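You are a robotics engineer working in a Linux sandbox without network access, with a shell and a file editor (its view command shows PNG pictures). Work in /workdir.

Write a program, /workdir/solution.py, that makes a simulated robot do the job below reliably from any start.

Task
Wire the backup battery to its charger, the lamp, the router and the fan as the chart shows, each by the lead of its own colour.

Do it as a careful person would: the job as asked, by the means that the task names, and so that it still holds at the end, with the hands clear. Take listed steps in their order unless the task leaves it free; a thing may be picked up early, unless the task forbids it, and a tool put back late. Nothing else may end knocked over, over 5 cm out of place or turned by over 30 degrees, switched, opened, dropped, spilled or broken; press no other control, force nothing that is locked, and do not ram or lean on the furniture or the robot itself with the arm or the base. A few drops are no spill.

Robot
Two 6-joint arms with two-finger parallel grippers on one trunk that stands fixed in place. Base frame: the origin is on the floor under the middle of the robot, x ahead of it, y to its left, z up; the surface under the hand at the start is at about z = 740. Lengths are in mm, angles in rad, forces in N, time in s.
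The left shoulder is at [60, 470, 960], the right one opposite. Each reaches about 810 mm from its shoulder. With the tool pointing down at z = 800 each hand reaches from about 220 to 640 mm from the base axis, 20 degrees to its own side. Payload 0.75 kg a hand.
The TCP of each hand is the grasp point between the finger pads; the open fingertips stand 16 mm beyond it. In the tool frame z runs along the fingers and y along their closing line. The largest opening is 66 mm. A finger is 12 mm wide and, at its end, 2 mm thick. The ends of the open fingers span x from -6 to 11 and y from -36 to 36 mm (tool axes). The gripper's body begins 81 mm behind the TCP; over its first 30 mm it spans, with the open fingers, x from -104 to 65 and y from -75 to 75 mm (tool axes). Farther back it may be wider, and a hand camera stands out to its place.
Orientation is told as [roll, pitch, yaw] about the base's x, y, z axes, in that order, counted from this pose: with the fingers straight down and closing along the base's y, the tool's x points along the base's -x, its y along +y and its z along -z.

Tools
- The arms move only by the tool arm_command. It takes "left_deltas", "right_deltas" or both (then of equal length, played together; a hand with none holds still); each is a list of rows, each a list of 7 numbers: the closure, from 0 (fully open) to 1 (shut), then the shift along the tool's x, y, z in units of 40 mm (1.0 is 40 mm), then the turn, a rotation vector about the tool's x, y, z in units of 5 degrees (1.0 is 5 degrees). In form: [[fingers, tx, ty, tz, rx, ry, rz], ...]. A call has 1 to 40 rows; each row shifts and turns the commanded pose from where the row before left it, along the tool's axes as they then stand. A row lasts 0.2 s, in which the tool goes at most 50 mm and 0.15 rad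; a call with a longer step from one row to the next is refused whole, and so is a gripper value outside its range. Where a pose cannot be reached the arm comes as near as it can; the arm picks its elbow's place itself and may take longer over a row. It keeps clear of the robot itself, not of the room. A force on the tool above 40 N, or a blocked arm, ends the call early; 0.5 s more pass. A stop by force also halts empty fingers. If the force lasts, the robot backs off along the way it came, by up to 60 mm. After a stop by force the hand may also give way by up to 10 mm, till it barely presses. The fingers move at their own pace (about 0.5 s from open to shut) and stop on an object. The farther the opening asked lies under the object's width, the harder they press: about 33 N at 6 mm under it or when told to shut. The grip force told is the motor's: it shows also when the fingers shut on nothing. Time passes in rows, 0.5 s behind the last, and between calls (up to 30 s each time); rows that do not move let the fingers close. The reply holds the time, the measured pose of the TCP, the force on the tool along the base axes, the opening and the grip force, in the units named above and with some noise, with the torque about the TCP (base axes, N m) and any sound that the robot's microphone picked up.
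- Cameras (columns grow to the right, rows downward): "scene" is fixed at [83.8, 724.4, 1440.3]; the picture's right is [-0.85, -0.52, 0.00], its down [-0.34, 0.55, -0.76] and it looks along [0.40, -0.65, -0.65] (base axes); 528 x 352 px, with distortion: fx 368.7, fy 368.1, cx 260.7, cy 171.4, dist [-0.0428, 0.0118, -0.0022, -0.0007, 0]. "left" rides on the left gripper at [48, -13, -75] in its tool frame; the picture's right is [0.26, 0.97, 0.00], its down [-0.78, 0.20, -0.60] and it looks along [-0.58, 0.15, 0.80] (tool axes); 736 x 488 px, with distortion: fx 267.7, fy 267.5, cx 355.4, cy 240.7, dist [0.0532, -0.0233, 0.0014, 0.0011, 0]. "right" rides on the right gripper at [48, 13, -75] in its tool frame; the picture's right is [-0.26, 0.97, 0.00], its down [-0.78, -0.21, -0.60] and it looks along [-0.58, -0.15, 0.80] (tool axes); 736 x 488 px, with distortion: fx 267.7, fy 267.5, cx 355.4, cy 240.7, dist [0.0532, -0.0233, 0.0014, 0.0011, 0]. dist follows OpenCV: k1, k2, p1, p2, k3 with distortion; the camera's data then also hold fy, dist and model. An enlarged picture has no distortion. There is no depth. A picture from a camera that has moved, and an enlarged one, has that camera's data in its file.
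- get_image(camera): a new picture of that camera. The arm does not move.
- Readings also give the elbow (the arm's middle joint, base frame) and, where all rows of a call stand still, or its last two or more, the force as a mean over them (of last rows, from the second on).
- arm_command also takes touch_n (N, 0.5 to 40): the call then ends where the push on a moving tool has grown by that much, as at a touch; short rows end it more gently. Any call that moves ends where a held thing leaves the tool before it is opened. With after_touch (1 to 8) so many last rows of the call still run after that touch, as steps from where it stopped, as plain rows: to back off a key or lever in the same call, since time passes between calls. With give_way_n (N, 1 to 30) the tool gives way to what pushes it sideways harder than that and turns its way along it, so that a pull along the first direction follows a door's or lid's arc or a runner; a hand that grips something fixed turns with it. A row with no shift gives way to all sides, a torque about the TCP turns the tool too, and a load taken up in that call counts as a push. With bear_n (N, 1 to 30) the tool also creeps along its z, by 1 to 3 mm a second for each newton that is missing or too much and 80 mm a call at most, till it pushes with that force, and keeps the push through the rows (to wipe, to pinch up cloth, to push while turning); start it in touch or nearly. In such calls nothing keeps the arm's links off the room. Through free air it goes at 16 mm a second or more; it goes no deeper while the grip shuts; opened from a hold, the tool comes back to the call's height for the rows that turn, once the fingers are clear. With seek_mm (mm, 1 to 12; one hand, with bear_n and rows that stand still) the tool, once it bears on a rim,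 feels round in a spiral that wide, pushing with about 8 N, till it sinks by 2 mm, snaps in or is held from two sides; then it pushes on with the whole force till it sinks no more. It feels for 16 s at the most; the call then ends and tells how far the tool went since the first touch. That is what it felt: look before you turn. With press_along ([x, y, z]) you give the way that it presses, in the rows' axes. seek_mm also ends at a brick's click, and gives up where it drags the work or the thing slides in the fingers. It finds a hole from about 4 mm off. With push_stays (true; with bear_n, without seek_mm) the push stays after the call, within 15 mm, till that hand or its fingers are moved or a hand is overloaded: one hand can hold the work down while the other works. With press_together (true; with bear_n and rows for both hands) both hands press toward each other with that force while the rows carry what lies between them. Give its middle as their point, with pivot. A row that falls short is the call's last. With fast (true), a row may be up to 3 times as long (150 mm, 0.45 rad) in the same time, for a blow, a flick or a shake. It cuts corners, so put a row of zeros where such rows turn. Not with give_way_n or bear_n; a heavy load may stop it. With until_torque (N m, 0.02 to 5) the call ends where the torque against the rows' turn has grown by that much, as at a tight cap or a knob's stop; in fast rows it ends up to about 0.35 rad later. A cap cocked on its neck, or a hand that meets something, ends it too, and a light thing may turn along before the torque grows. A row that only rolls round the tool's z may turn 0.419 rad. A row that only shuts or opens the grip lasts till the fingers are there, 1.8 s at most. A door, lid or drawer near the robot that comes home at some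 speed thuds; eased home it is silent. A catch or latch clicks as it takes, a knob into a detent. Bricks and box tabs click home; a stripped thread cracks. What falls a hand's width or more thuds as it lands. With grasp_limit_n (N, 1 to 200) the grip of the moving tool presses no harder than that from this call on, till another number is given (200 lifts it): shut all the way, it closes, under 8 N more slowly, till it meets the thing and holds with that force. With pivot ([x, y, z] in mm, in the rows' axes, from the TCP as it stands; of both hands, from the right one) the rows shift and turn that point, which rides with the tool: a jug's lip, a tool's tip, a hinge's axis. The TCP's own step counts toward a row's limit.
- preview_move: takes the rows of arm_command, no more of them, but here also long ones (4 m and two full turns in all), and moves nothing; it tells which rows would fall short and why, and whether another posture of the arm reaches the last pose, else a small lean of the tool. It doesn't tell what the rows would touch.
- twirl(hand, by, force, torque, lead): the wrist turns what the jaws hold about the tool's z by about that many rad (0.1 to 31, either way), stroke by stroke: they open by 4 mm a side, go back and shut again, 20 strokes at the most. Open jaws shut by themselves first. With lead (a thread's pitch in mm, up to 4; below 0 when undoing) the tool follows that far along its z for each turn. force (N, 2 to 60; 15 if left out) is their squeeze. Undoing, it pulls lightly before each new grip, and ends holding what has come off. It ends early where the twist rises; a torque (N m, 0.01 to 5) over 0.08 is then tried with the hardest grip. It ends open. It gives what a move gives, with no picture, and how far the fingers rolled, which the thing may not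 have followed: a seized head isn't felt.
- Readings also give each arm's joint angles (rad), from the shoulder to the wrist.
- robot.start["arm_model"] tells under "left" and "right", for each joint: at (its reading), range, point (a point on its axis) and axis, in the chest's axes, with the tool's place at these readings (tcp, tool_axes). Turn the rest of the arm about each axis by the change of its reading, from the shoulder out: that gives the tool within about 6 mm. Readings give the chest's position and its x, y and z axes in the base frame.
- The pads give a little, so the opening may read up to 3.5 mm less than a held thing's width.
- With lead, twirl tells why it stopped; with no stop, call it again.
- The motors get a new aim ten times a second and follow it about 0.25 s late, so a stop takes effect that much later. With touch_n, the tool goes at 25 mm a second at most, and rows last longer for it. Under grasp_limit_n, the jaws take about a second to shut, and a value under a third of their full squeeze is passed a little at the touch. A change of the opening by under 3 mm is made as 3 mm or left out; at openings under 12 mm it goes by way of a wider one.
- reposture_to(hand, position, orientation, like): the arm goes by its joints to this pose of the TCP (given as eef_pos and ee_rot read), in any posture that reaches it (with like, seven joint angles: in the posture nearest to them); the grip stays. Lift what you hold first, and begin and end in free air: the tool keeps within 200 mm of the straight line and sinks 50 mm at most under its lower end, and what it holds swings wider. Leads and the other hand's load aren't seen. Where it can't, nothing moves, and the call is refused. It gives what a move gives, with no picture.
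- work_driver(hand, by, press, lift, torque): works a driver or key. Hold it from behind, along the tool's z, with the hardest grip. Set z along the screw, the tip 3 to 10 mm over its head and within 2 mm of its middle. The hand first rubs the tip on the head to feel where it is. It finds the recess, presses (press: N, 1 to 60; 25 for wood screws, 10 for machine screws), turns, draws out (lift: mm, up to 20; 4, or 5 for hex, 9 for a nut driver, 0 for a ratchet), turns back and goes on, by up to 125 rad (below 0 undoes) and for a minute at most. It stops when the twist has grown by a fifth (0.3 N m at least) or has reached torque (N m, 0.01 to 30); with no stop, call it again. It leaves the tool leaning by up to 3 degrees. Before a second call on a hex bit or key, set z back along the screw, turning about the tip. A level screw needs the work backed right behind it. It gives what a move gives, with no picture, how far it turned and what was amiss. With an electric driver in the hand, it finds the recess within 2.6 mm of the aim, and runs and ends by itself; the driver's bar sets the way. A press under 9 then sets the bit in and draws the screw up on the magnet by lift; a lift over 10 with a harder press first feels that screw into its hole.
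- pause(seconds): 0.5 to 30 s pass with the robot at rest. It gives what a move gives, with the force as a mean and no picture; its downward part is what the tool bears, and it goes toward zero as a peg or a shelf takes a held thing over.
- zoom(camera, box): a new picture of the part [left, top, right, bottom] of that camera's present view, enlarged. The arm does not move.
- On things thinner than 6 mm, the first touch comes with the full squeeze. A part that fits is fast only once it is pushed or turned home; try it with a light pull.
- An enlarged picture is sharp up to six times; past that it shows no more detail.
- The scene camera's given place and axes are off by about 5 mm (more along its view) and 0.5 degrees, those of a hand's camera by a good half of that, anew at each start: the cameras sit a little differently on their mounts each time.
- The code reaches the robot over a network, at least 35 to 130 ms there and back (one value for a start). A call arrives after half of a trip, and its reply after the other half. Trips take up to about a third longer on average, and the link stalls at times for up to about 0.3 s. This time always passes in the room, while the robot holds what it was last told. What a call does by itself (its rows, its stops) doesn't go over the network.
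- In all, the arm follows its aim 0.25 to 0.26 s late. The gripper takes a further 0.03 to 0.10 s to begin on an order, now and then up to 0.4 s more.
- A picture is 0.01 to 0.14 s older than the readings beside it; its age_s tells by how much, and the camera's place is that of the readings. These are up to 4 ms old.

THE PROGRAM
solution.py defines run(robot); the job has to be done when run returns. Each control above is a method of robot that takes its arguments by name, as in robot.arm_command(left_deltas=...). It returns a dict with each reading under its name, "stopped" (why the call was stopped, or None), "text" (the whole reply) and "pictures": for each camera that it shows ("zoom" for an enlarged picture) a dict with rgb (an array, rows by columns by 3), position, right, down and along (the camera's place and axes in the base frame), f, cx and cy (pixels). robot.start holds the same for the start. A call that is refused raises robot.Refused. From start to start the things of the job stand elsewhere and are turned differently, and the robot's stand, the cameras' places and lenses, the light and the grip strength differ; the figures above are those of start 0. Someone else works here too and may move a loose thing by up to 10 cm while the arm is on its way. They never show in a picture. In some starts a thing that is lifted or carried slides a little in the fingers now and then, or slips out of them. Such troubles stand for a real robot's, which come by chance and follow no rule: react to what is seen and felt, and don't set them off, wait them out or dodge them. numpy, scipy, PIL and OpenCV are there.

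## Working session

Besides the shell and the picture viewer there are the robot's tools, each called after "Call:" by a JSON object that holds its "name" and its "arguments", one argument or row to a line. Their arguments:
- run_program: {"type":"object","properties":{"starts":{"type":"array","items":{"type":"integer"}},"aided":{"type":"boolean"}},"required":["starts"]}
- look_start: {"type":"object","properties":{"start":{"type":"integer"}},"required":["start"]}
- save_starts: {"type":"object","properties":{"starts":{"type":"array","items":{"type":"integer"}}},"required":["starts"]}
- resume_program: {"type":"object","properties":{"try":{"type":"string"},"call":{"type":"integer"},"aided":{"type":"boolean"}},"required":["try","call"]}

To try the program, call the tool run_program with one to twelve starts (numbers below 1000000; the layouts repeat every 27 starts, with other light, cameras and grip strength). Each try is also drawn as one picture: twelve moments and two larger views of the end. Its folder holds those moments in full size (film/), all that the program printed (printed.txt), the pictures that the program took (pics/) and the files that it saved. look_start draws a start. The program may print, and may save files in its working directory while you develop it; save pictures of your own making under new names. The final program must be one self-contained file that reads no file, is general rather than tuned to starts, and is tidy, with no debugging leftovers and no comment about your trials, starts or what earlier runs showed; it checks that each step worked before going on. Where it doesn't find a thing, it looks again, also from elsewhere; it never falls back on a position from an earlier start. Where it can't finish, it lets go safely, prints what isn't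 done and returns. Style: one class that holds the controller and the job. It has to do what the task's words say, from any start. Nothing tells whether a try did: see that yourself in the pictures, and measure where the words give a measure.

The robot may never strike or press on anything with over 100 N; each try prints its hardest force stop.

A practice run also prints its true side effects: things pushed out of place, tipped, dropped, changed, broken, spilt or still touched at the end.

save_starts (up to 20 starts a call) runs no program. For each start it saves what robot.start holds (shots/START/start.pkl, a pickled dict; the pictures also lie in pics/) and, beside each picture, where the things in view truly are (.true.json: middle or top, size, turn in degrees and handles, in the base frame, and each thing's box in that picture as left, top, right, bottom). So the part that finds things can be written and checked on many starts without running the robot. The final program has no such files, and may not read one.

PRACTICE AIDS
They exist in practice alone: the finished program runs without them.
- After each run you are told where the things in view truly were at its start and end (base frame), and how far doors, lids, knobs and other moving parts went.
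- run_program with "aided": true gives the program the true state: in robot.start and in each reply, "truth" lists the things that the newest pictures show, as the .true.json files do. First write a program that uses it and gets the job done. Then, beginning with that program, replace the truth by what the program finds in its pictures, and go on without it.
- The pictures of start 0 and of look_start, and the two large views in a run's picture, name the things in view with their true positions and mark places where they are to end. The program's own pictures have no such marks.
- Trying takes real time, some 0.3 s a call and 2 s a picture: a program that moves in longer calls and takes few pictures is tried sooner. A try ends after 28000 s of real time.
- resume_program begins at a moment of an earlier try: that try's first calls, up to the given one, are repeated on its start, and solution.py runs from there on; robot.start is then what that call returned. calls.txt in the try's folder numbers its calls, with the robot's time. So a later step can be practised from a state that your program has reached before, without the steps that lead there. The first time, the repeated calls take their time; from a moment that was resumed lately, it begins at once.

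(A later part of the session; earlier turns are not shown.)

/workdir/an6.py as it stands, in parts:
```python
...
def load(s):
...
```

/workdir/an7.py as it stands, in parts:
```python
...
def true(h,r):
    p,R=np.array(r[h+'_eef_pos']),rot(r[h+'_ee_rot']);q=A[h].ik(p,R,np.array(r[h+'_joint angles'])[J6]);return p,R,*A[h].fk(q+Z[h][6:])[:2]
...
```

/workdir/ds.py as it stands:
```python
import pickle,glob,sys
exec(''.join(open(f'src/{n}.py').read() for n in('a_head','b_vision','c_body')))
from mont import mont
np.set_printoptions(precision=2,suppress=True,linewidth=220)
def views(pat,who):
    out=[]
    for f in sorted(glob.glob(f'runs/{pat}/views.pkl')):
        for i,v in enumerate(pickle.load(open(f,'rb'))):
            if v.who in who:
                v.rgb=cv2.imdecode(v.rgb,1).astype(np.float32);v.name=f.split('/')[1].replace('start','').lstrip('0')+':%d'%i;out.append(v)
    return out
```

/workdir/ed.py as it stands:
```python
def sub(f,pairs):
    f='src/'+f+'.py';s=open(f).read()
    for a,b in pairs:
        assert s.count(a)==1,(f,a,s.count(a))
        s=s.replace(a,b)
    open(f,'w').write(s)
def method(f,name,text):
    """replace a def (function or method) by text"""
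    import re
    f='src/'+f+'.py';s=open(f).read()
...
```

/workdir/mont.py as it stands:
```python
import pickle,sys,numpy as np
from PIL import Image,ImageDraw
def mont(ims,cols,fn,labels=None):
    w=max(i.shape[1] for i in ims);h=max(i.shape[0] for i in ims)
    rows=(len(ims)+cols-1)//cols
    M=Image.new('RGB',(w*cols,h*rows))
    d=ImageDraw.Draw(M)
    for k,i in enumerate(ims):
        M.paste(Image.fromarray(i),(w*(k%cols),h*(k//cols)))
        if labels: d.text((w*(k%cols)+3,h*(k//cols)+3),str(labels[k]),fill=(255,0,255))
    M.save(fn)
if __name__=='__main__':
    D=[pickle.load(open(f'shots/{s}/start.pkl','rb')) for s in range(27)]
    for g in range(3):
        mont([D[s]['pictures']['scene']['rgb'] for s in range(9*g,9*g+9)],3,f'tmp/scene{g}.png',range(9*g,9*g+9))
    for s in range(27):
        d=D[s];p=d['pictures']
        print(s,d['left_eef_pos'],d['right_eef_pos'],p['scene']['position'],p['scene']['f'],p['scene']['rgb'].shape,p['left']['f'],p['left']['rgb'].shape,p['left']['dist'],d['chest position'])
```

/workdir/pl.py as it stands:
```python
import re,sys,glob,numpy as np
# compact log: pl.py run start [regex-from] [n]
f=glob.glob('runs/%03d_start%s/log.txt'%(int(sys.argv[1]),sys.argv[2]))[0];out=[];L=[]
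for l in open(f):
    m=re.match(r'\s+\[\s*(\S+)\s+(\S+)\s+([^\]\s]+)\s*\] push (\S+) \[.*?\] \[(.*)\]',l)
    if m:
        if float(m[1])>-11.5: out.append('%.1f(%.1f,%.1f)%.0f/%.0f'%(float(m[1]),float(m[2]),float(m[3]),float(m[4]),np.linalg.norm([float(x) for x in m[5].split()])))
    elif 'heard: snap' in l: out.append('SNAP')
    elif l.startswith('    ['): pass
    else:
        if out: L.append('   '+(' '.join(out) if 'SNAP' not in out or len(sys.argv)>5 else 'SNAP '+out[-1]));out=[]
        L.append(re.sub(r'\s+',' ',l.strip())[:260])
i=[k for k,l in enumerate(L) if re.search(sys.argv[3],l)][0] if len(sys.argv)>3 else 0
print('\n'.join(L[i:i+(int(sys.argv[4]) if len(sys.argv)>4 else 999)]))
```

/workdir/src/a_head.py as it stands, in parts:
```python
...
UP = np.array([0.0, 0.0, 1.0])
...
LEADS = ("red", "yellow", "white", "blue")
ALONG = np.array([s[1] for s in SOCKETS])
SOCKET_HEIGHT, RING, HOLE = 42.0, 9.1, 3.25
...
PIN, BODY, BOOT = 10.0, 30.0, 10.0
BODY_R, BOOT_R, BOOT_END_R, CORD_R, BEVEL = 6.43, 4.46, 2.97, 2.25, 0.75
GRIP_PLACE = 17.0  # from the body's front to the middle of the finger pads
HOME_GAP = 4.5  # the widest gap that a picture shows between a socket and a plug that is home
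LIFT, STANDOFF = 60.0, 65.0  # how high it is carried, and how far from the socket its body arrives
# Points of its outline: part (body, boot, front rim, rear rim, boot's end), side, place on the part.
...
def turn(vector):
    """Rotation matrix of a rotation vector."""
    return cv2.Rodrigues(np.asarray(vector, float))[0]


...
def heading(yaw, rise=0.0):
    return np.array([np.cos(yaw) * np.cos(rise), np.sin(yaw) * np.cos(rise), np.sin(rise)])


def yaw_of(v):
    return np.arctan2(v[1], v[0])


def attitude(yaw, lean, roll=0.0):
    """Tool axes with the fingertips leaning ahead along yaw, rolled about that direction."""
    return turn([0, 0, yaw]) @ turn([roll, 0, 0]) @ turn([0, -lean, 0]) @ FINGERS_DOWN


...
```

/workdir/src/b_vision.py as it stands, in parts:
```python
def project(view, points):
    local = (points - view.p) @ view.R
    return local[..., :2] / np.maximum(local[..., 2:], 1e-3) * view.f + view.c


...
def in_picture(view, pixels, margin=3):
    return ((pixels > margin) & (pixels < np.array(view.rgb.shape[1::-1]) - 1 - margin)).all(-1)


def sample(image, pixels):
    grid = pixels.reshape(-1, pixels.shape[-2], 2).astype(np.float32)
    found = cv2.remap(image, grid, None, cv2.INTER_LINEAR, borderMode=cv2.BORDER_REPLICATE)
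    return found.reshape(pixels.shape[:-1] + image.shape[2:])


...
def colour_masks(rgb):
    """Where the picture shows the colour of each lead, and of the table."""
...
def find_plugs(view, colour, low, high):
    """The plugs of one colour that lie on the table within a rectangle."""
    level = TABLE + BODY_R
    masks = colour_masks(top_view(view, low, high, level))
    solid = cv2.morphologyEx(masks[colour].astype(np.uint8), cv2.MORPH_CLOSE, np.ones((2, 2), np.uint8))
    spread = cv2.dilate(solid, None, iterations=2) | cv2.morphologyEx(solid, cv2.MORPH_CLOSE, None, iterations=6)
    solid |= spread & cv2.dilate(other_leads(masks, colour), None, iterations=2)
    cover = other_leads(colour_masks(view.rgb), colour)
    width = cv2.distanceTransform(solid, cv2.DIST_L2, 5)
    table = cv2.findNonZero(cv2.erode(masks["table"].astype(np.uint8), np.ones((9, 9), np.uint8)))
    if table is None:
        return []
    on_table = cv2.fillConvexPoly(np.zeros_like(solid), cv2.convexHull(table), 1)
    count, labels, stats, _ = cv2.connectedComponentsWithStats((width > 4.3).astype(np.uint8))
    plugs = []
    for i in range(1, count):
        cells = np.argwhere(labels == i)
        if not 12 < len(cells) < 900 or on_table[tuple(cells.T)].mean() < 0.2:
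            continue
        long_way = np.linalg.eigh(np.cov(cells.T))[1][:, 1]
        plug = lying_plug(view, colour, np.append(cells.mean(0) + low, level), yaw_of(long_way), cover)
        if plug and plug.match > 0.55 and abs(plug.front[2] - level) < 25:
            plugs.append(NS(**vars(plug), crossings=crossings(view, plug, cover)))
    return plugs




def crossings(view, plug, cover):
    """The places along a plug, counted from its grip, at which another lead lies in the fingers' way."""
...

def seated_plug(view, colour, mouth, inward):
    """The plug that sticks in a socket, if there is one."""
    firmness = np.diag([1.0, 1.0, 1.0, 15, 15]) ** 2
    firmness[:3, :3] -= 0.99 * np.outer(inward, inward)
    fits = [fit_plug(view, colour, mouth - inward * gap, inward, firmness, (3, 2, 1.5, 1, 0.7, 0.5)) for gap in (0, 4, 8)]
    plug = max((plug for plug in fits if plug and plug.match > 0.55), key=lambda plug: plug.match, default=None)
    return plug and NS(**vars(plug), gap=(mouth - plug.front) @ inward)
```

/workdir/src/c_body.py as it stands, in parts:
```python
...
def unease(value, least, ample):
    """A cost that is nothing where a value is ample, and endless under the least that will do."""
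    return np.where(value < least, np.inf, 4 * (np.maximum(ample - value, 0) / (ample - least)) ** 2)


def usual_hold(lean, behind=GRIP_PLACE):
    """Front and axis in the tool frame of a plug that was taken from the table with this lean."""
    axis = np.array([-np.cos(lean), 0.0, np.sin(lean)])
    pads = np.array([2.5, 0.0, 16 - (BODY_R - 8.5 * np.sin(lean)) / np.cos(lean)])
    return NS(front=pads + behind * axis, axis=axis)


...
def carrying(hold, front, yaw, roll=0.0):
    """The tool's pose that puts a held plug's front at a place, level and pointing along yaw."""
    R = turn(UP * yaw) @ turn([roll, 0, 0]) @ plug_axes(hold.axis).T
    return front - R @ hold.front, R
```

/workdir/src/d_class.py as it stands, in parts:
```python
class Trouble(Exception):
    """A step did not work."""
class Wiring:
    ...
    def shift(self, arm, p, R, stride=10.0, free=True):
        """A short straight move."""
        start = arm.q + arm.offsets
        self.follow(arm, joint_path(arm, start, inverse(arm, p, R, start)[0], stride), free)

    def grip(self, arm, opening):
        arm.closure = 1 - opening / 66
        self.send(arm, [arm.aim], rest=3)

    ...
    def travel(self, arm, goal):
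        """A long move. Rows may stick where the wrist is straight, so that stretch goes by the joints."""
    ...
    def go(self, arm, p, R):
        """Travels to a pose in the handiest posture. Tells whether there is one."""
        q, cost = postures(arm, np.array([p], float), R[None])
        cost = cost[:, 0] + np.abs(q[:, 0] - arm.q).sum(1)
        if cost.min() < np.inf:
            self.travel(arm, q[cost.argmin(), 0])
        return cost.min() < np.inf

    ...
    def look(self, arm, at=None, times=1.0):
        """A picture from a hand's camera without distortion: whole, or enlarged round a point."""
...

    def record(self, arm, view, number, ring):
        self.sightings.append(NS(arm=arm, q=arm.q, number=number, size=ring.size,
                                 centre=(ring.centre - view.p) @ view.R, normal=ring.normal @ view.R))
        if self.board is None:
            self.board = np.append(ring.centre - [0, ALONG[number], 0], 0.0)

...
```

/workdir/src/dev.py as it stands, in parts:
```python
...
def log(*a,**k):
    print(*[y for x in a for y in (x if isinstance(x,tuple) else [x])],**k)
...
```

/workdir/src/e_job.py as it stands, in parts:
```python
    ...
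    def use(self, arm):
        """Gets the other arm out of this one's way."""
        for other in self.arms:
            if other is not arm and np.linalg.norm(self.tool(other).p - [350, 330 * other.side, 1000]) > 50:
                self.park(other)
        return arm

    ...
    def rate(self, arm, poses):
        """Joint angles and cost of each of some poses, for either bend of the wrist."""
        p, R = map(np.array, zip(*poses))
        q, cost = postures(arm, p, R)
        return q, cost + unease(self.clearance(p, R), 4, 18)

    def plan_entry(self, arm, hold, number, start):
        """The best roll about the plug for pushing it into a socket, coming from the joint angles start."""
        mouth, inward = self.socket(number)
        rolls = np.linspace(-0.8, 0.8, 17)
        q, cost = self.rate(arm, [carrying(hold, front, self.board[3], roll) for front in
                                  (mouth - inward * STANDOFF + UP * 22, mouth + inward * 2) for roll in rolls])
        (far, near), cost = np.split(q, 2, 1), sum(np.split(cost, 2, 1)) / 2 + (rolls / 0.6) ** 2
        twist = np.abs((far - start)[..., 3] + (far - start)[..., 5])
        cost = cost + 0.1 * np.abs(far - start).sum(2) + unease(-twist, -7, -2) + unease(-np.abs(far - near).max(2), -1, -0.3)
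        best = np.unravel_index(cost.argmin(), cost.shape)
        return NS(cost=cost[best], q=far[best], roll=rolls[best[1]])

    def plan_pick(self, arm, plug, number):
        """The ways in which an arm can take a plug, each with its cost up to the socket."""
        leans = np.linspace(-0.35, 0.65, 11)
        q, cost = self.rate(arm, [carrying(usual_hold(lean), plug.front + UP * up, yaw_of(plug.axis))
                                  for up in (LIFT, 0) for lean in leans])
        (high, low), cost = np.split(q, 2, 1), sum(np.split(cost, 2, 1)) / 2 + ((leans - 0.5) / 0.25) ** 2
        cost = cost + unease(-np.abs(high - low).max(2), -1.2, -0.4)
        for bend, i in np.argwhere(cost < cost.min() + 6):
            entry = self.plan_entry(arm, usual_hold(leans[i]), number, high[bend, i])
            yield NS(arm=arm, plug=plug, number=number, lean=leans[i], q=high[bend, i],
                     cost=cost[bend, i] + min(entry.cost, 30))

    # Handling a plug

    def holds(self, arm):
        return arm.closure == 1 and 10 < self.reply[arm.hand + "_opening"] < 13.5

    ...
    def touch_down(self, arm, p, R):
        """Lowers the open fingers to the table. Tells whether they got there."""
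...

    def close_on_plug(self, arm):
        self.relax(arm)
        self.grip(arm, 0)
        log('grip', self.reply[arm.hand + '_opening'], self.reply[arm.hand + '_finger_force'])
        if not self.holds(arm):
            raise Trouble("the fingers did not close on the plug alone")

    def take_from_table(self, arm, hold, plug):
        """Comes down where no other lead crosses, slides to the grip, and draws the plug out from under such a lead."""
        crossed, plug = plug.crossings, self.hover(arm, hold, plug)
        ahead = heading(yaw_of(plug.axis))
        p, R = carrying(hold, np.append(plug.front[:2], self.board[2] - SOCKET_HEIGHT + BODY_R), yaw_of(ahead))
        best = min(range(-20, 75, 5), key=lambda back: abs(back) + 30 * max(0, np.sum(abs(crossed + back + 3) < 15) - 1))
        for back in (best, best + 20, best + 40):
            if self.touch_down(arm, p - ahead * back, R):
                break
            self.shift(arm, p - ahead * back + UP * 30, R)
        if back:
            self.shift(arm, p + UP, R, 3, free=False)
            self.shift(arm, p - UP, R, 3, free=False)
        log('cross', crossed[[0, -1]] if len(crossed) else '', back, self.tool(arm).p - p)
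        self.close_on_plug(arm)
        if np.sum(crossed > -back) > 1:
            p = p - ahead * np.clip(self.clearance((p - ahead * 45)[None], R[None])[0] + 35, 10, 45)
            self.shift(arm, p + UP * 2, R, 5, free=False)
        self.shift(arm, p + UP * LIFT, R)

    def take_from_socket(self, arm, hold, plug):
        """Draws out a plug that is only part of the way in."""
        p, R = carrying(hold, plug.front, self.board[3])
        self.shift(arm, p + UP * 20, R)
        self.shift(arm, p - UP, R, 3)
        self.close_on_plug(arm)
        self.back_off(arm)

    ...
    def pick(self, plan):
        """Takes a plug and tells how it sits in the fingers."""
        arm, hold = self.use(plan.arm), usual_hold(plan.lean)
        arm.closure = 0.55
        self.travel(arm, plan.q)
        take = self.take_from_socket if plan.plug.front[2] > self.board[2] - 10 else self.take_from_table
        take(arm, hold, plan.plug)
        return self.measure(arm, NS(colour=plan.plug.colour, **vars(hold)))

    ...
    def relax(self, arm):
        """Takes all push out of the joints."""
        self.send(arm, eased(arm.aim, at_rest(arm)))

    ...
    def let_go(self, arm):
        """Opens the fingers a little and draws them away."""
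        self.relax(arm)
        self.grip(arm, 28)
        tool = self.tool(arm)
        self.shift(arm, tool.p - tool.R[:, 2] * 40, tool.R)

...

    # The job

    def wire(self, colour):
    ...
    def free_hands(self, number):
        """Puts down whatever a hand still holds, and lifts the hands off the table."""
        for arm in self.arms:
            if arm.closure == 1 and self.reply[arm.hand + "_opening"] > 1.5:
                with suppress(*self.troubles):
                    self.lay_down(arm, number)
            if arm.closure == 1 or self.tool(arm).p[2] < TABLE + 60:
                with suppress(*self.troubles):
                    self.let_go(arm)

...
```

```bash
cd /workdir && cat > drag.py <<'E'
from ds import *
import json,re
seen=set();D=[]
for f in sorted(glob.glob('runs/0[12][0-9]_start*/log.txt'))[::-1]:
    s=int(f.split('start')[1].split('/')[0]);T=open(f).read()
    th={}
    for j in glob.glob('shots/%d/pics/*.true.json'%(s%27)):
        for t in json.load(open(j))['things']:
            if 'plug' in t['name']: th[(t['name'].split()[0],*t['centre'])]=t
    B=re.findall(r'^\d+ \[([^\]]*)\]',T,re.M)
    if not B: continue
    b=np.array(B[-1].split(),float)
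    for c in LEADS:
        M=re.findall(r'^== (\d) %s (\w+) t \S+ \[([^\]]*)\] \[([^\]]*)\] (\S+) (\S+)'%c,T,re.M)
        P=[t for k,t in th.items() if k[0]==c]
        if len(M)<2 or M[0][0]==M[1][0] or len(P)<2 or (s,c,M[0][0]) in seen: continue
        seen.add((s,c,M[0][0]))
        f0,a0,f1,a1=[np.array(x.split(),float) for x in (M[0][2],M[0][3],M[1][2],M[1][3])]
        o=max(P,key=lambda t:np.linalg.norm(t['centre']-f0));oy=np.radians(o['yaw']+90);of=o['centre']+15*heading(oy)
        R=turn(UP*b[3]);L=lambda p:((p-b[:3])@R)[:2]
        mv=np.array([0,ALONG[int(M[0][0])]])-L(f0)
        print(f[5:8],s,c[0],M[0][0],'move',mv.round(),'turn %.0f'%np.degrees(b[3]-yaw_of(a0)),'| other x %.0f yaw %.0f'%(L(of)[0],np.degrees(oy-b[3])),'moved',(L(f1)-L(of)).round(),'-> x %.0f yaw %.0f'%(L(f1)[0],np.degrees(yaw_of(a1)-b[3])),M[1][4:])
        side=np.sign(L(of)[1]-L(f0)[1])
        D.append([mv[0],mv[1]*side,side*(b[3]-yaw_of(a0)),(L(f1)-L(of))[0],c in('red','blue')])
D=np.array(D)
for k in (0,1):
    d=D[D[:,4]==k];c=np.linalg.lstsq(d[:,:3],d[:,3],rcond=None)[0];print(k,c,(d[:,3]-d[:,:3]@c).std(),(d[:,3]/d[:,0]).round(1))
E
python drag.py
```

```text
022 20 r 2 move [ 92. -14.] turn -4 | other x -112 yaw 5 moved [-4.  6.] -> x -116 yaw 9 ('0.65', '2.4')
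022 20 y 3 move [79. 16.] turn 14 | other x -32 yaw -14 moved [-4.  8.] -> x -35 yaw -9 ('0.65', '2.6')
022 20 w 6 move [108.  69.] turn -9 | other x -124 yaw -2 moved [-3.  8.] -> x -127 yaw -7 ('0.55', '1.0')
022 19 r 2 move [138.  98.] turn 19 | other x -65 yaw -16 moved [2. 2.] -> x -63 yaw -16 ('0.35', '1.7')
022 19 y 1 move [ 107. -110.] turn -21 | other x -84 yaw 26 moved [15. -5.] -> x -69 yaw 23 ('0.55', '0.9')
022 19 w 6 move [136. 100.] turn 20 | other x -70 yaw -25 moved [-1.  3.] -> x -71 yaw -46 ('0.55', '1.9')
022 19 b 5 move [59.  9.] turn -1 | other x -59 yaw 1 moved [2. 1.] -> x -57 yaw -0 ('0.35', '4.2')
022 18 r 2 move [97. 21.] turn -10 | other x -155 yaw 10 moved [1. 2.] -> x -153 yaw 11 ('0.65', '1.4')
022 18 y 1 move [ 35. -91.] turn 33 | other x -113 yaw -24 moved [ 8. -3.] -> x -105 yaw -35 ('0.35', '2.2')
022 18 w 6 move [ 51. 109.] turn -17 | other x -109 yaw 17 moved [ 7. 20.] -> x -102 yaw -26 ('0.55', '1.1')
022 18 b 7 move [176.   3.] turn 18 | other x -88 yaw -17 moved [1. 2.] -> x -87 yaw -9 ('0.55', '1.2')
022 15 r 2 move [94. 10.] turn -3 | other x -52 yaw 6 moved [ 4. -2.] -> x -47 yaw 6 ('0.65', '1.2')
022 15 y 3 move [115.   1.] turn -5 | other x -143 yaw 6 moved [ 5. 10.] -> x -138 yaw 31 ('0.55', '2.0')
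022 15 w 6 move [ 70. 102.] turn 7 | other x -55 yaw -8 moved [ 1. -4.] -> x -54 yaw -27 ('0.55', '0.4')
022 14 r 2 move [51. 24.] turn 4 | other x -29 yaw -2 moved [-3. -0.] -> x -32 yaw -2 ('0.35', '2.1')
022 14 y 3 move [ 99. -73.] turn 20 | other x -49 yaw -18 moved [-11. -10.] -> x -61 yaw 31 ('0.55', '1.8')
022 14 w 6 move [143.  99.] turn 16 | other x -89 yaw -16 moved [-7. -0.] -> x -96 yaw -24 ('0.55', '0.8')
022 13 r 0 move [ 95. -62.] turn 2 | other x -113 yaw -2 moved [ 3. -0.] -> x -110 yaw -2 ('0.55', '0.7')
022 13 w 6 move [ 75. 140.] turn 7 | other x -70 yaw -3 moved [-3.  2.] -> x -73 yaw -62 ('0.45', '2.6')
022 13 b 5 move [ 207. -121.] turn -22 | other x -93 yaw 21 moved [ 2. -2.] -> x -91 yaw 21 ('0.35', '3.8')
021 8 r 2 move [41. 27.] turn -1 | other x -55 yaw 0 moved [-3.  4.] -> x -58 yaw 1 ('0.65', '2.2')
021 8 y 1 move [  62. -102.] turn 27 | other x -162 yaw -27 moved [13.  9.] -> x -149 yaw -2 ('0.55', '0.5')
021 8 w 6 move [128. -17.] turn 7 | other x -103 yaw -8 moved [-2. 10.] -> x -105 yaw 22 ('0.55', '1.3')
021 8 b 7 move [98.  9.] turn -7 | other x -135 yaw 7 moved [62. -3.] -> x -73 yaw 10 ('0.65', '3.5')
021 7 r 2 move [163.  48.] turn -2 | other x -183 yaw 1 moved [9. 3.] -> x -174 yaw 3 ('0.55', '0.5')
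021 7 y 1 move [ 80. -72.] turn 3 | other x -100 yaw -3 moved [9. 3.] -> x -91 yaw 19 ('0.55', '0.9')
021 7 w 6 move [91. 84.] turn 4 | other x -91 yaw -4 moved [11.  4.] -> x -80 yaw -31 ('0.55', '0.4')
021 7 b 5 move [ 51. -25.] turn 2 | other x -82 yaw -4 moved [13.  4.] -> x -69 yaw -3 ('0.65', '2.8')
021 5 r 2 move [161.  51.] turn -5 | other x -185 yaw 5 moved [-0.  3.] -> x -185 yaw 5 ('0.65', '1.3')
021 5 y 1 move [ 86. -96.] turn -4 | other x -65 yaw 8 moved [-2. -1.] -> x -67 yaw 23 ('0.55', '0.9')
021 5 w 6 move [ 92. 101.] turn 1 | other x -61 yaw -7 moved [-2. -1.] -> x -63 yaw -33 ('0.55', '1.8')
021 5 b 7 move [95. 75.] turn 12 | other x -51 yaw -13 moved [1. 6.] -> x -50 yaw -11 ('0.55', '1.0')
021 4 r 0 move [208. -15.] turn -26 | other x -76 yaw 27 moved [ 5. -1.] -> x -71 yaw 24 ('0.55', '1.3')
021 4 y 1 move [  91. -129.] turn -8 | other x -72 yaw 8 moved [-1. -4.] -> x -73 yaw 38 ('0.55', '1.2')
021 4 w 4 move [129.  90.] turn 9 | other x -160 yaw -3 moved [-0.  7.] -> x -160 yaw -71 ('0.55', '0.5')
021 4 b 5 move [129. -94.] turn -16 | other x -63 yaw 14 moved [ 4. -0.] -> x -59 yaw 14 ('0.35', '3.9')
021 2 r 0 move [119. -44.] turn -13 | other x -70 yaw 8 moved [2. 1.] -> x -69 yaw 8 ('0.55', '0.6')
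021 2 y 1 move [106. -99.] turn 6 | other x -154 yaw -8 moved [ 27. -11.] -> x -127 yaw 7 ('0.55', '0.8')
021 2 w 6 move [ 46. 103.] turn -18 | other x -107 yaw 18 moved [13. 18.] -> x -95 yaw -28 ('0.55', '1.1')
021 2 b 7 move [122.  52.] turn 15 | other x -47 yaw -15 moved [ 1. -0.] -> x -46 yaw -16 ('0.55', '1.0')
021 11 y 1 move [  81. -129.] turn -16 | other x -39 yaw 16 moved [-0. -8.] -> x -39 yaw 52 ('0.55', '2.6')
021 11 w 6 move [ 42. 133.] turn -0 | other x -50 yaw 3 moved [-2. -6.] -> x -52 yaw -46 ('0.55', '0.9')
021 11 b 5 move [122.   3.] turn -14 | other x -46 yaw 15 moved [ 3. -5.] -> x -44 yaw 9 ('0.25', '35.1')
021 10 r 2 move [ 48. -11.] turn -10 | other x -92 yaw 8 moved [-0.  6.] -> x -92 yaw 9 ('0.65', '2.5')
021 10 y 3 move [194.  25.] turn 31 | other x -111 yaw -32 moved [18. 16.] -> x -93 yaw -3 ('0.55', '2.0')
021 10 w 6 move [119. 102.] turn 1 | other x -120 yaw -2 moved [11. 25.] -> x -109 yaw -15 ('0.55', '0.9')
021 10 b 7 move [111.  25.] turn 3 | other x -101 yaw -3 moved [3. 5.] -> x -97 yaw -3 ('0.55', '0.7')
021 1 r 2 move [ 83. 110.] turn -8 | other x -133 yaw 9 moved [5. 2.] -> x -128 yaw 6 ('0.45', '0.4')
021 1 y 3 move [  61. -145.] turn -19 | other x -129 yaw 19 moved [ 25. -64.] -> x -104 yaw 50 ('0.55', '1.9')
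021 1 w 6 move [165. 106.] turn 29 | other x -83 yaw -28 moved [4. 6.] -> x -79 yaw -43 ('0.55', '1.0')
021 1 b 5 move [101.  11.] turn -1 | other x -98 yaw 2 moved [5. 3.] -> x -93 yaw -4 ('0.35', '4.9')
020 16 r 2 move [108.  15.] turn -7 | other x -128 yaw 6 moved [-4. -2.] -> x -132 yaw 6 ('0.55', '1.0')
020 16 y 1 move [134.  36.] turn 34 | other x -226 yaw -30 moved [-7. -8.] -> x -233 yaw -74 ('-0.15', '38.6')
020 16 w 6 move [123.   4.] turn 22 | other x -49 yaw -21 moved [-6. -1.] -> x -55 yaw -2 ('0.55', '0.8')
020 16 b 7 move [73. 74.] turn -3 | other x -87 yaw 4 moved [14. -7.] -> x -73 yaw -1 ('0.55', '0.3')
020 12 r 2 move [ 86. 106.] turn -2 | other x -96 yaw 3 moved [-8. -6.] -> x -105 yaw -16 ('0.65', '1.4')
020 12 y 1 move [120.   6.] turn 37 | other x -225 yaw -36 moved [-15. -11.] -> x -240 yaw -71 ('-0.25', '40.3')
020 12 w 6 move [132.  94.] turn 25 | other x -45 yaw -25 moved [-9. -0.] -> x -54 yaw -46 ('0.55', '1.0')
020 12 b 7 move [81. 33.] turn 1 | other x -73 yaw -0 moved [-8. -1.] -> x -80 yaw -2 ('0.55', '1.2')
020 10 b 5 move [ 97. -16.] turn 2 | other x -117 yaw -3 moved [4. 3.] -> x -113 yaw -2 ('0.65', '1.0')
020 1 y 1 move [ 123. -142.] turn -20 | other x -66 yaw 20 moved [-4. -5.] -> x -70 yaw 58 ('0.45', '2.4')
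017 9 r 2 move [ 49. 110.] turn -2 | other x -93 yaw 13 moved [ 2. -3.] -> x -91 yaw -10 ('0.45', '0.7')
017 9 y 1 move [ 95. -26.] turn 9 | other x -110 yaw -7 moved [ 3. -4.] -> x -106 yaw -3 ('0.55', '0.8')
017 9 w 6 move [72. 89.] turn 12 | other x -41 yaw -11 moved [ 5. -2.] -> x -36 yaw -21 ('0.45', '0.6')
017 9 b 7 move [39. 27.] turn -14 | other x -118 yaw 14 moved [ 2. -2.] -> x -116 yaw 8 ('0.45', '0.5')
017 6 r 0 move [ 32. -55.] turn -1 | other x -33 yaw 0 moved [ 0. -4.] -> x -33 yaw -1 ('0.55', '0.2')
017 6 y 1 move [ 76. -66.] turn 15 | other x -138 yaw -15 moved [ 12. -11.] -> x -125 yaw 3 ('0.55', '0.4')
017 6 w 4 move [ 47. -19.] turn 7 | other x -73 yaw -8 moved [-6. -1.] -> x -79 yaw 0 ('0.55', '0.3')
017 6 b 7 move [62. 72.] turn -5 | other x -98 yaw 6 moved [ 11. -12.] -> x -87 yaw 6 ('0.55', '1.5')
017 3 r 0 move [105. -18.] turn -13 | other x -38 yaw 12 moved [-2.  1.] -> x -40 yaw 11 ('0.55', '1.1')
017 3 y 3 move [170. -11.] turn 9 | other x -137 yaw -9 moved [-1. 20.] -> x -138 yaw 35 ('0.55', '1.8')
017 3 w 6 move [155. -10.] turn 19 | other x -88 yaw -17 moved [2. 8.] -> x -86 yaw 15 ('0.55', '0.5')
017 3 b 7 move [61. 30.] turn 0 | other x -111 yaw 9 moved [0. 1.] -> x -111 yaw 5 ('0.45', '0.4')
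017 16 r 0 move [131. -24.] turn -7 | other x -103 yaw 8 moved [-5. -3.] -> x -108 yaw 2 ('0.55', '0.4')
017 10 r 0 move [ 94. -50.] turn -10 | other x -49 yaw 11 moved [1. 3.] -> x -48 yaw 9 ('0.55', '0.4')
017 1 b 7 move [96. 50.] turn -1 | other x -106 yaw 1 moved [5. 3.] -> x -101 yaw 1 ('0.55', '0.5')
017 0 r 2 move [141.  13.] turn 7 | other x -97 yaw -7 moved [-6.  2.] -> x -103 yaw -2 ('0.65', '2.0')
017 0 y 1 move [  63. -101.] turn 23 | other x -128 yaw -22 moved [  7. -29.] -> x -121 yaw 13 ('0.55', '0.4')
017 0 w 6 move [129. 132.] turn 17 | other x -67 yaw -17 moved [-10.   4.] -> x -77 yaw -64 ('0.65', '2.8')
017 0 b 5 move [113. -22.] turn -12 | other x -48 yaw 11 moved [-6. -1.] -> x -54 yaw 11 ('0.35', '3.9')
0 [ 0.01  0.02 -7.05] 9.15812400091934 [-0.  -0.   0.1 -0.   0.2  0.1  0.   0.  -0.1 -0.  -0.   0.2 -0.   0.1  0.1 -0.  -0.  -0.  -0.   0.3  0.3 -0.  -0.   0.1  0.1  0.4  0.  -0.1 -0.  -0.1 -0.1 -0.   0.   0.1  0.2 -0.1 -0.   0.   0.1 -0.1]
1 [  0.04  -0.   -19.13] 10.336166121178374 [-0.   0.   0.   0.   0.   0.  -0.1  0.   0.  -0.1  0.6  0.1  0.2 -0.   0.   0.   0.   0.   0.   0.  -0.   0.   0.1  0.  -0.   0.2 -0.1 -0.1  0.   0.   0.   0.   0.2 -0.   0.  -0.   0.   0.1 -0.  -0.1]
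```

```bash
cd /workdir && cat > mo.py <<'E'
# mo.py run start:i,j,k ...
from mont import *
import glob,sys
F=[glob.glob('runs/%03d_start%s/ov/%03d_*'%(int(sys.argv[1]),a.split(':')[0],int(i)))[0] for a in sys.argv[2:] for i in a.split(':')[1].split(',')]
c=3 if len(F)>4 else 2;W=540 if c==3 else 736
mont([np.array(Image.open(f).resize((W,W*2//3),Image.LANCZOS)) for f in F],c,'tmp/a.png',[f[5:] for f in F])
E
python mo.py 22 14:40,41,46,47,52,61 20:43,44,49,50,55,62; python pl.py 22 14 '== 6' 22 | grep -E '^(==|cross|grip|down)';python pl.py 22 20 '== 6' 32 | grep -E '^(==|cross|grip|down)'
```

```text
== 6 white right t 336.5 [ 371.33 -310.22 746.26] [ 0.96 -0.28 -0.01] 0.55 0.5 [ 0.8 0.18 2.4 -1.08 0.55 2.03]
down [ 2.56 1.77 1.52 1.07 0.69 0.29 -0.1 -0.45]
cross 0 [ 4.01 2.35 -0.45]
grip 11.8 33.2
== 4 white right t 411.9 [ 418.85 -125.35 746.48] [ 0.91 -0.4 -0. ] 0.55 0.8 [ 1.02 0.62 1.58 -0.68 0.97 1.84]
down [ 2.32 -0.08 -0.78]
cross 0 [-0.34 -0.74 -0.78]
grip 11.5 32.8
== 5 blue right t 477.0 [387.17 27.85 745.96] [ 1. -0.09 -0.01] 0.55 2.0 [ 1.19 0.89 1.08 -0.6 1.09 1.54]
== 6 white right t 368.8 [ 460.04 -164.04 747.63] [ 0.96 0.28 -0.01] 0.45 0.8 [ 0.75 0.45 1.86 -0.46 0.46 0.84]
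down [1.55 0.76 0.6 0.68]
cross 0 [0.46 1.44 0.68]
grip 11.3 33.2
== 4 white left t 442.0 [419.1 2.72 747. ] [ 1. 0.01 -0.01] 0.55 1.0 [ 1.11 0.8 1.25 -0.62 0.94 1.46]
down [ 2.49 0.9 0.43 -0.94]
cross 0 [ 0.39 -0.5 -0.94]
grip 11.3 33.4
== 7 blue right t 511.3 [ 442.85 -253.31 746.69] [ 0.51 -0.86 -0.01] 0.65 1.1 [ 0.83 0.64 1.61 2.48 -1.21 -0.93]
down [1.01 0.97 0.48 0.58]
cross 0 [1.54 0.67 0.58]
grip 11.7 33.0
```

View /workdir/tmp/a.png

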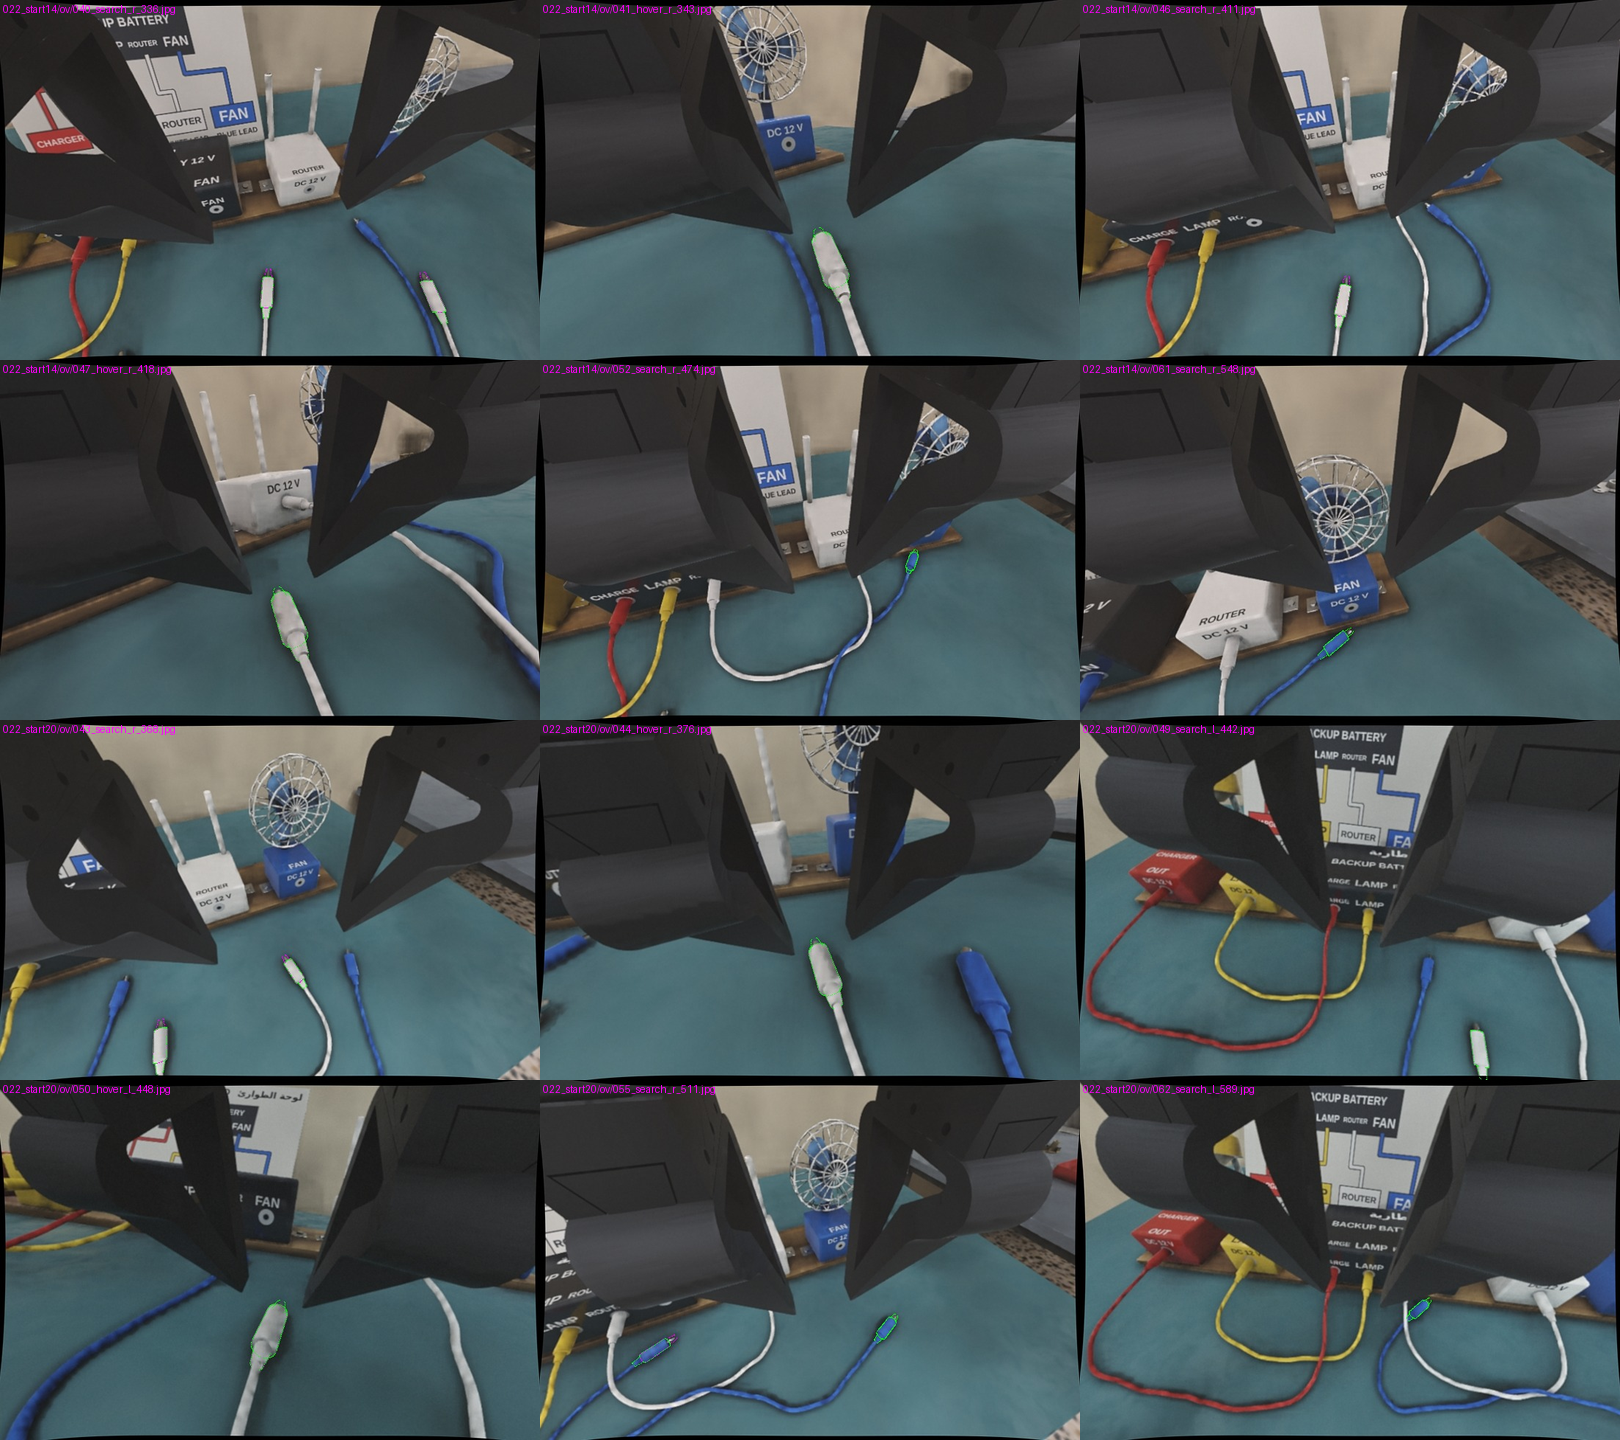

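```bash
cd /workdir && cat ed.py && git status >/dev/null 2>&1; mkdir -p bak && cp -r src bak/src_022 && python - <<'E'
from ed import *
sub('b_vision',[('''    return plugs




def crossings''','''    return plugs


def crossings'''),
('''def seated_plug(''','''def trace_cord(view, plug, mask):
    """Points along a plug's cord, each with the yaw that leads to the plug."""
    soft = cv2.GaussianBlur(mask.astype(np.float32), (0, 0), 1.5)
    point, yaw, bends = plug.front - plug.axis * (BODY + BOOT), yaw_of(plug.axis), np.linspace(-0.6, 0.6, 25)
    for _ in range(12):
        ways = heading(yaw + bends, 0 * bends).T
        share = sample(soft, project(view, point - ways[:, None] * np.arange(4, 20)[:, None])).mean(1)
        best = np.argmax(share - 0.1 * np.abs(bends))
        point, yaw = point - ways[best] * 10, yaw + bends[best]
        if share[best] > 0.4:
            yield point, yaw


def clutter(view, free, point, yaw):
    """The share of the table round a place for the fingers that is not seen to be free."""
    steps = np.arange(-22, 23)[:, None]
    pixels = project(view, point + steps[:, None] * heading(yaw) + steps * heading(yaw + np.pi / 2))
    return min(0.3, 1 - np.mean(sample(free, pixels) * in_picture(view, pixels)))


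def seated_plug(''')])
sub('e_job',[('''    # Handling a plug
''','''    def plan_cord_grip(self, view, free, plug, cord):
        """The best place and way to take a plug's cord: near the plug, in the open, and not much askew."""
        poses, costs, plans = [], [], []
        for (point, yaw), skew in product(cord, (0, 0.35, -0.35, 0.7, -0.7, np.pi)):
            point = np.append(point[:2], self.lying_height())
            cost = 50 * clutter(view, free, point, yaw + skew) + np.linalg.norm(point - plug.front) / 20
            for lean in (0.0, 0.25, 0.5):
                poses.append(carrying(usual_hold(lean, 0), point, yaw + skew))
                costs.append(cost + 6 * np.sin(skew) ** 2 + 8 * lean ** 2)
        for arm in self.arms if poses else ():
            high, low, cost = self.rate_descent(arm, poses)
            best = np.unravel_index(np.argmin(cost + costs), cost.shape)
            plans.append(NS(arm=arm, q=high[best], pose=poses[best[1]], cost=(cost + costs)[best]))
        return min((plan for plan in plans if plan.cost < np.inf), key=lambda plan: plan.cost, default=None)

    def plan_drag(self, view, free, plug, arm, p, R):
        """The pose to which a hand that holds the cord brings its plug: in the open, pointing at the board."""
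        axes, askew = turn(UP * self.board[3]), yaw_of(plug.axis @ turn(UP * self.board[3]))
        along = (plug.front - self.board[:3]) @ axes[:, 1]
        poses, costs = [], []
        for back, aside, share in product((70, 100, 130), range(-80, 81, 20), (1, 0.6, 0.3)):
            front = np.append((self.board[:3] + axes @ [-back, along + aside, 0])[:2], plug.front[2])
            swing = turn(-UP * askew * share)
            poses.append((front + swing @ (p - plug.front) + UP * 8, swing @ R))
            costs.append(sum(30 * clutter(view, free, place, self.board[3])
                             for place in (front - swing @ plug.axis * GRIP_PLACE, poses[-1][0] - UP * 15))
                         + np.linalg.norm(poses[-1][0] - p) / 40 + 6 * abs(askew) * (1 - share))
        q, cost = self.rate(arm, poses)
        cost = cost + costs + unease(-np.abs(q - arm.q).max(2), -2.5, -1)
        return poses[cost.min(0).argmin()] if cost.min() < np.inf else (p + UP * 8, R)

    # Handling a plug
'''),
('''    def plan_entry(''','''    def rate_descent(self, arm, poses):
        """Joint angles over each of some poses and at it, and the cost of coming down."""
        q, cost = self.rate(arm, [(p + UP * up, R) for up in (LIFT, 0) for p, R in poses])
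        high, low = np.split(q, 2, 1)
        return high, low, sum(np.split(cost, 2, 1)) / 2 + unease(-np.abs(high - low).max(2), -1.2, -0.4)

    def plan_entry('''),
('''        q, cost = self.rate(arm, [carrying(usual_hold(lean), plug.front + UP * up, yaw_of(plug.axis))
                                  for up in (LIFT, 0) for lean in leans])
        (high, low), cost = np.split(q, 2, 1), sum(np.split(cost, 2, 1)) / 2 + ((leans - 0.5) / 0.25) ** 2
        cost = cost + unease(-np.abs(high - low).max(2), -1.2, -0.4)
''','''        high, _, cost = self.rate_descent(arm, [carrying(usual_hold(k), plug.front, yaw_of(plug.axis)) for k in leans])
        cost = cost + ((leans - 0.5) / 0.25) ** 2
'''),
('np.append(plug.front[:2], self.board[2] - SOCKET_HEIGHT + BODY_R)','np.append(plug.front[:2], self.lying_height())'),
('''    # The job
''','''    def haul(self, plug):
        """Drags a plug that is hard to take into the open by its cord."""
        arm = self.use(self.arms[int(plug.front[1] < 0)])
        self.go(arm, plug.front - heading(self.board[3]) * 60 + UP * 190, attitude(self.board[3], 0.2))
        view = self.look(arm)
        masks = colour_masks(view.rgb)
        free = cv2.morphologyEx(np.uint8(masks["table"] | masks[plug.colour]), cv2.MORPH_CLOSE, None)
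        plan = self.plan_cord_grip(view, free, plug, trace_cord(view, plug, masks[plug.colour]))
        if plan is None:
            raise Trouble("its plug lies where no hand can take it")
        arm, (p, R) = self.use(plan.arm), plan.pose
        log('haul', arm.hand, 't', self.reply['t'], plug.front, plug.axis, p, R[:, 2], plan.cost, plan.q)
        arm.closure = OPEN
        self.travel(arm, plan.q)
        self.touch_down(arm, p, R)
        self.close_on(arm, 1, 7)
        self.shift(arm, p + UP * 6, R, 3, free=False)
        self.shift(arm, *self.plan_drag(view, free, plug, arm, p, R), 6, free=False)
        self.let_go(arm)

    # The job
''')])
sub('d_class',[('''    def record(self''','''    def lying_height(self):
        """The height of the axis of a plug that lies on the table."""
        return self.board[2] - SOCKET_HEIGHT + BODY_R

    def record(self''')])
sub('a_head',[('HOME_GAP = 4.5  # the widest gap that a picture shows between a socket and a plug that is home\n',
'''SHOULDER_PLACE = 42.0  # the same, where the pads hold the boot and push on the body's rear
HOME_GAP = (2.8, 4.5)  # the gap that a picture shows between a socket and a plug that is home: usually, and at most
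OPEN = 0.55  # the fingers' closure on the way to a plug
''')])
method('e_job','holds','''    def opening(self, arm):
        return self.reply[arm.hand + "_opening"]
''')
method('e_job','close_on_plug','''    def close_on(self, arm, least, most):
        """Shuts the fingers, and checks the width of what they hold."""
        self.relax(arm)
        self.grip(arm, 1.0)
        log('grip', self.opening(arm), self.reply[arm.hand + '_finger_force'])
        if not least < self.opening(arm) < most:
            raise Trouble("the fingers missed their grip")
''')
method('e_job','take_from_socket','')
method('e_job','back_off','')
sub('e_job',[('self.close_on_plug(arm)','self.close_on(arm, *PLUG_WIDTH)'),
('''        arm.closure = 0.55
        self.travel(arm, plan.q)
        take = self.take_from_socket if plan.plug.front[2] > self.board[2] - 10 else self.take_from_table
        take(arm, hold, plan.plug)
''','''        arm.closure = OPEN
        self.travel(arm, plan.q)
        self.take_from_table(arm, hold, plan.plug)
'''),
('''        if not self.holds(arm):
            raise Trouble("the plug slipped''','''        if self.opening(arm) < PLUG_WIDTH[0]:
            raise Trouble("the plug slipped'''),
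('self.grip(arm, 28)','self.grip(arm, OPEN)'),
('self.reply[arm.hand + "_opening"] > 1.5','self.opening(arm) > 7'),
])
sub('d_class',[('''    def grip(self, arm, opening):
        arm.closure = 1 - opening / 66
''','''    def grip(self, arm, closure):
        arm.closure = closure
''')])
sub('a_head',[('OPEN = 0.55','PLUG_WIDTH = (10.0, 13.5)  # what the opening may read with a plug\'s body in the fingers\nOPEN = 0.55')])
E
grep -n "holds\|back_off\|HOME_GAP" src/*.py
```

```text
def sub(f,pairs):
    f='src/'+f+'.py';s=open(f).read()
    for a,b in pairs:
        assert s.count(a)==1,(f,a,s.count(a))
        s=s.replace(a,b)
    open(f,'w').write(s)
def method(f,name,text):
    """replace a def (function or method) by text"""
    import re
    f='src/'+f+'.py';s=open(f).read()
    m=re.search(r'^( *)def %s\(.*\n(?:(?:\1 +.*)?\n)*'%name,s,re.M);old=m[0].rstrip('\n')
    open(f,'w').write(s.replace(old,text.strip('\n')))
src/a_head.py:60:HOME_GAP = (2.8, 4.5)  # the gap that a picture shows between a socket and a plug that is home: usually, and at most
src/b_vision.py:202:    """Fits a plug's outline. firmness holds place, yaw and rise to their starting values.
src/e_job.py:82:        """The pose to which a hand that holds the cord brings its plug: in the open, pointing at the board."""
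src/e_job.py:214:            if home or not self.holds(arm):
src/e_job.py:252:            self.back_off(arm)
src/e_job.py:322:        """Puts down whatever a hand still holds, and lifts the hands off the table."""
src/e_job.py:338:            if seen and seen[-1].gap < HOME_GAP:
src/e_job.py:347:            if plug is None or plug.gap >= HOME_GAP:
```

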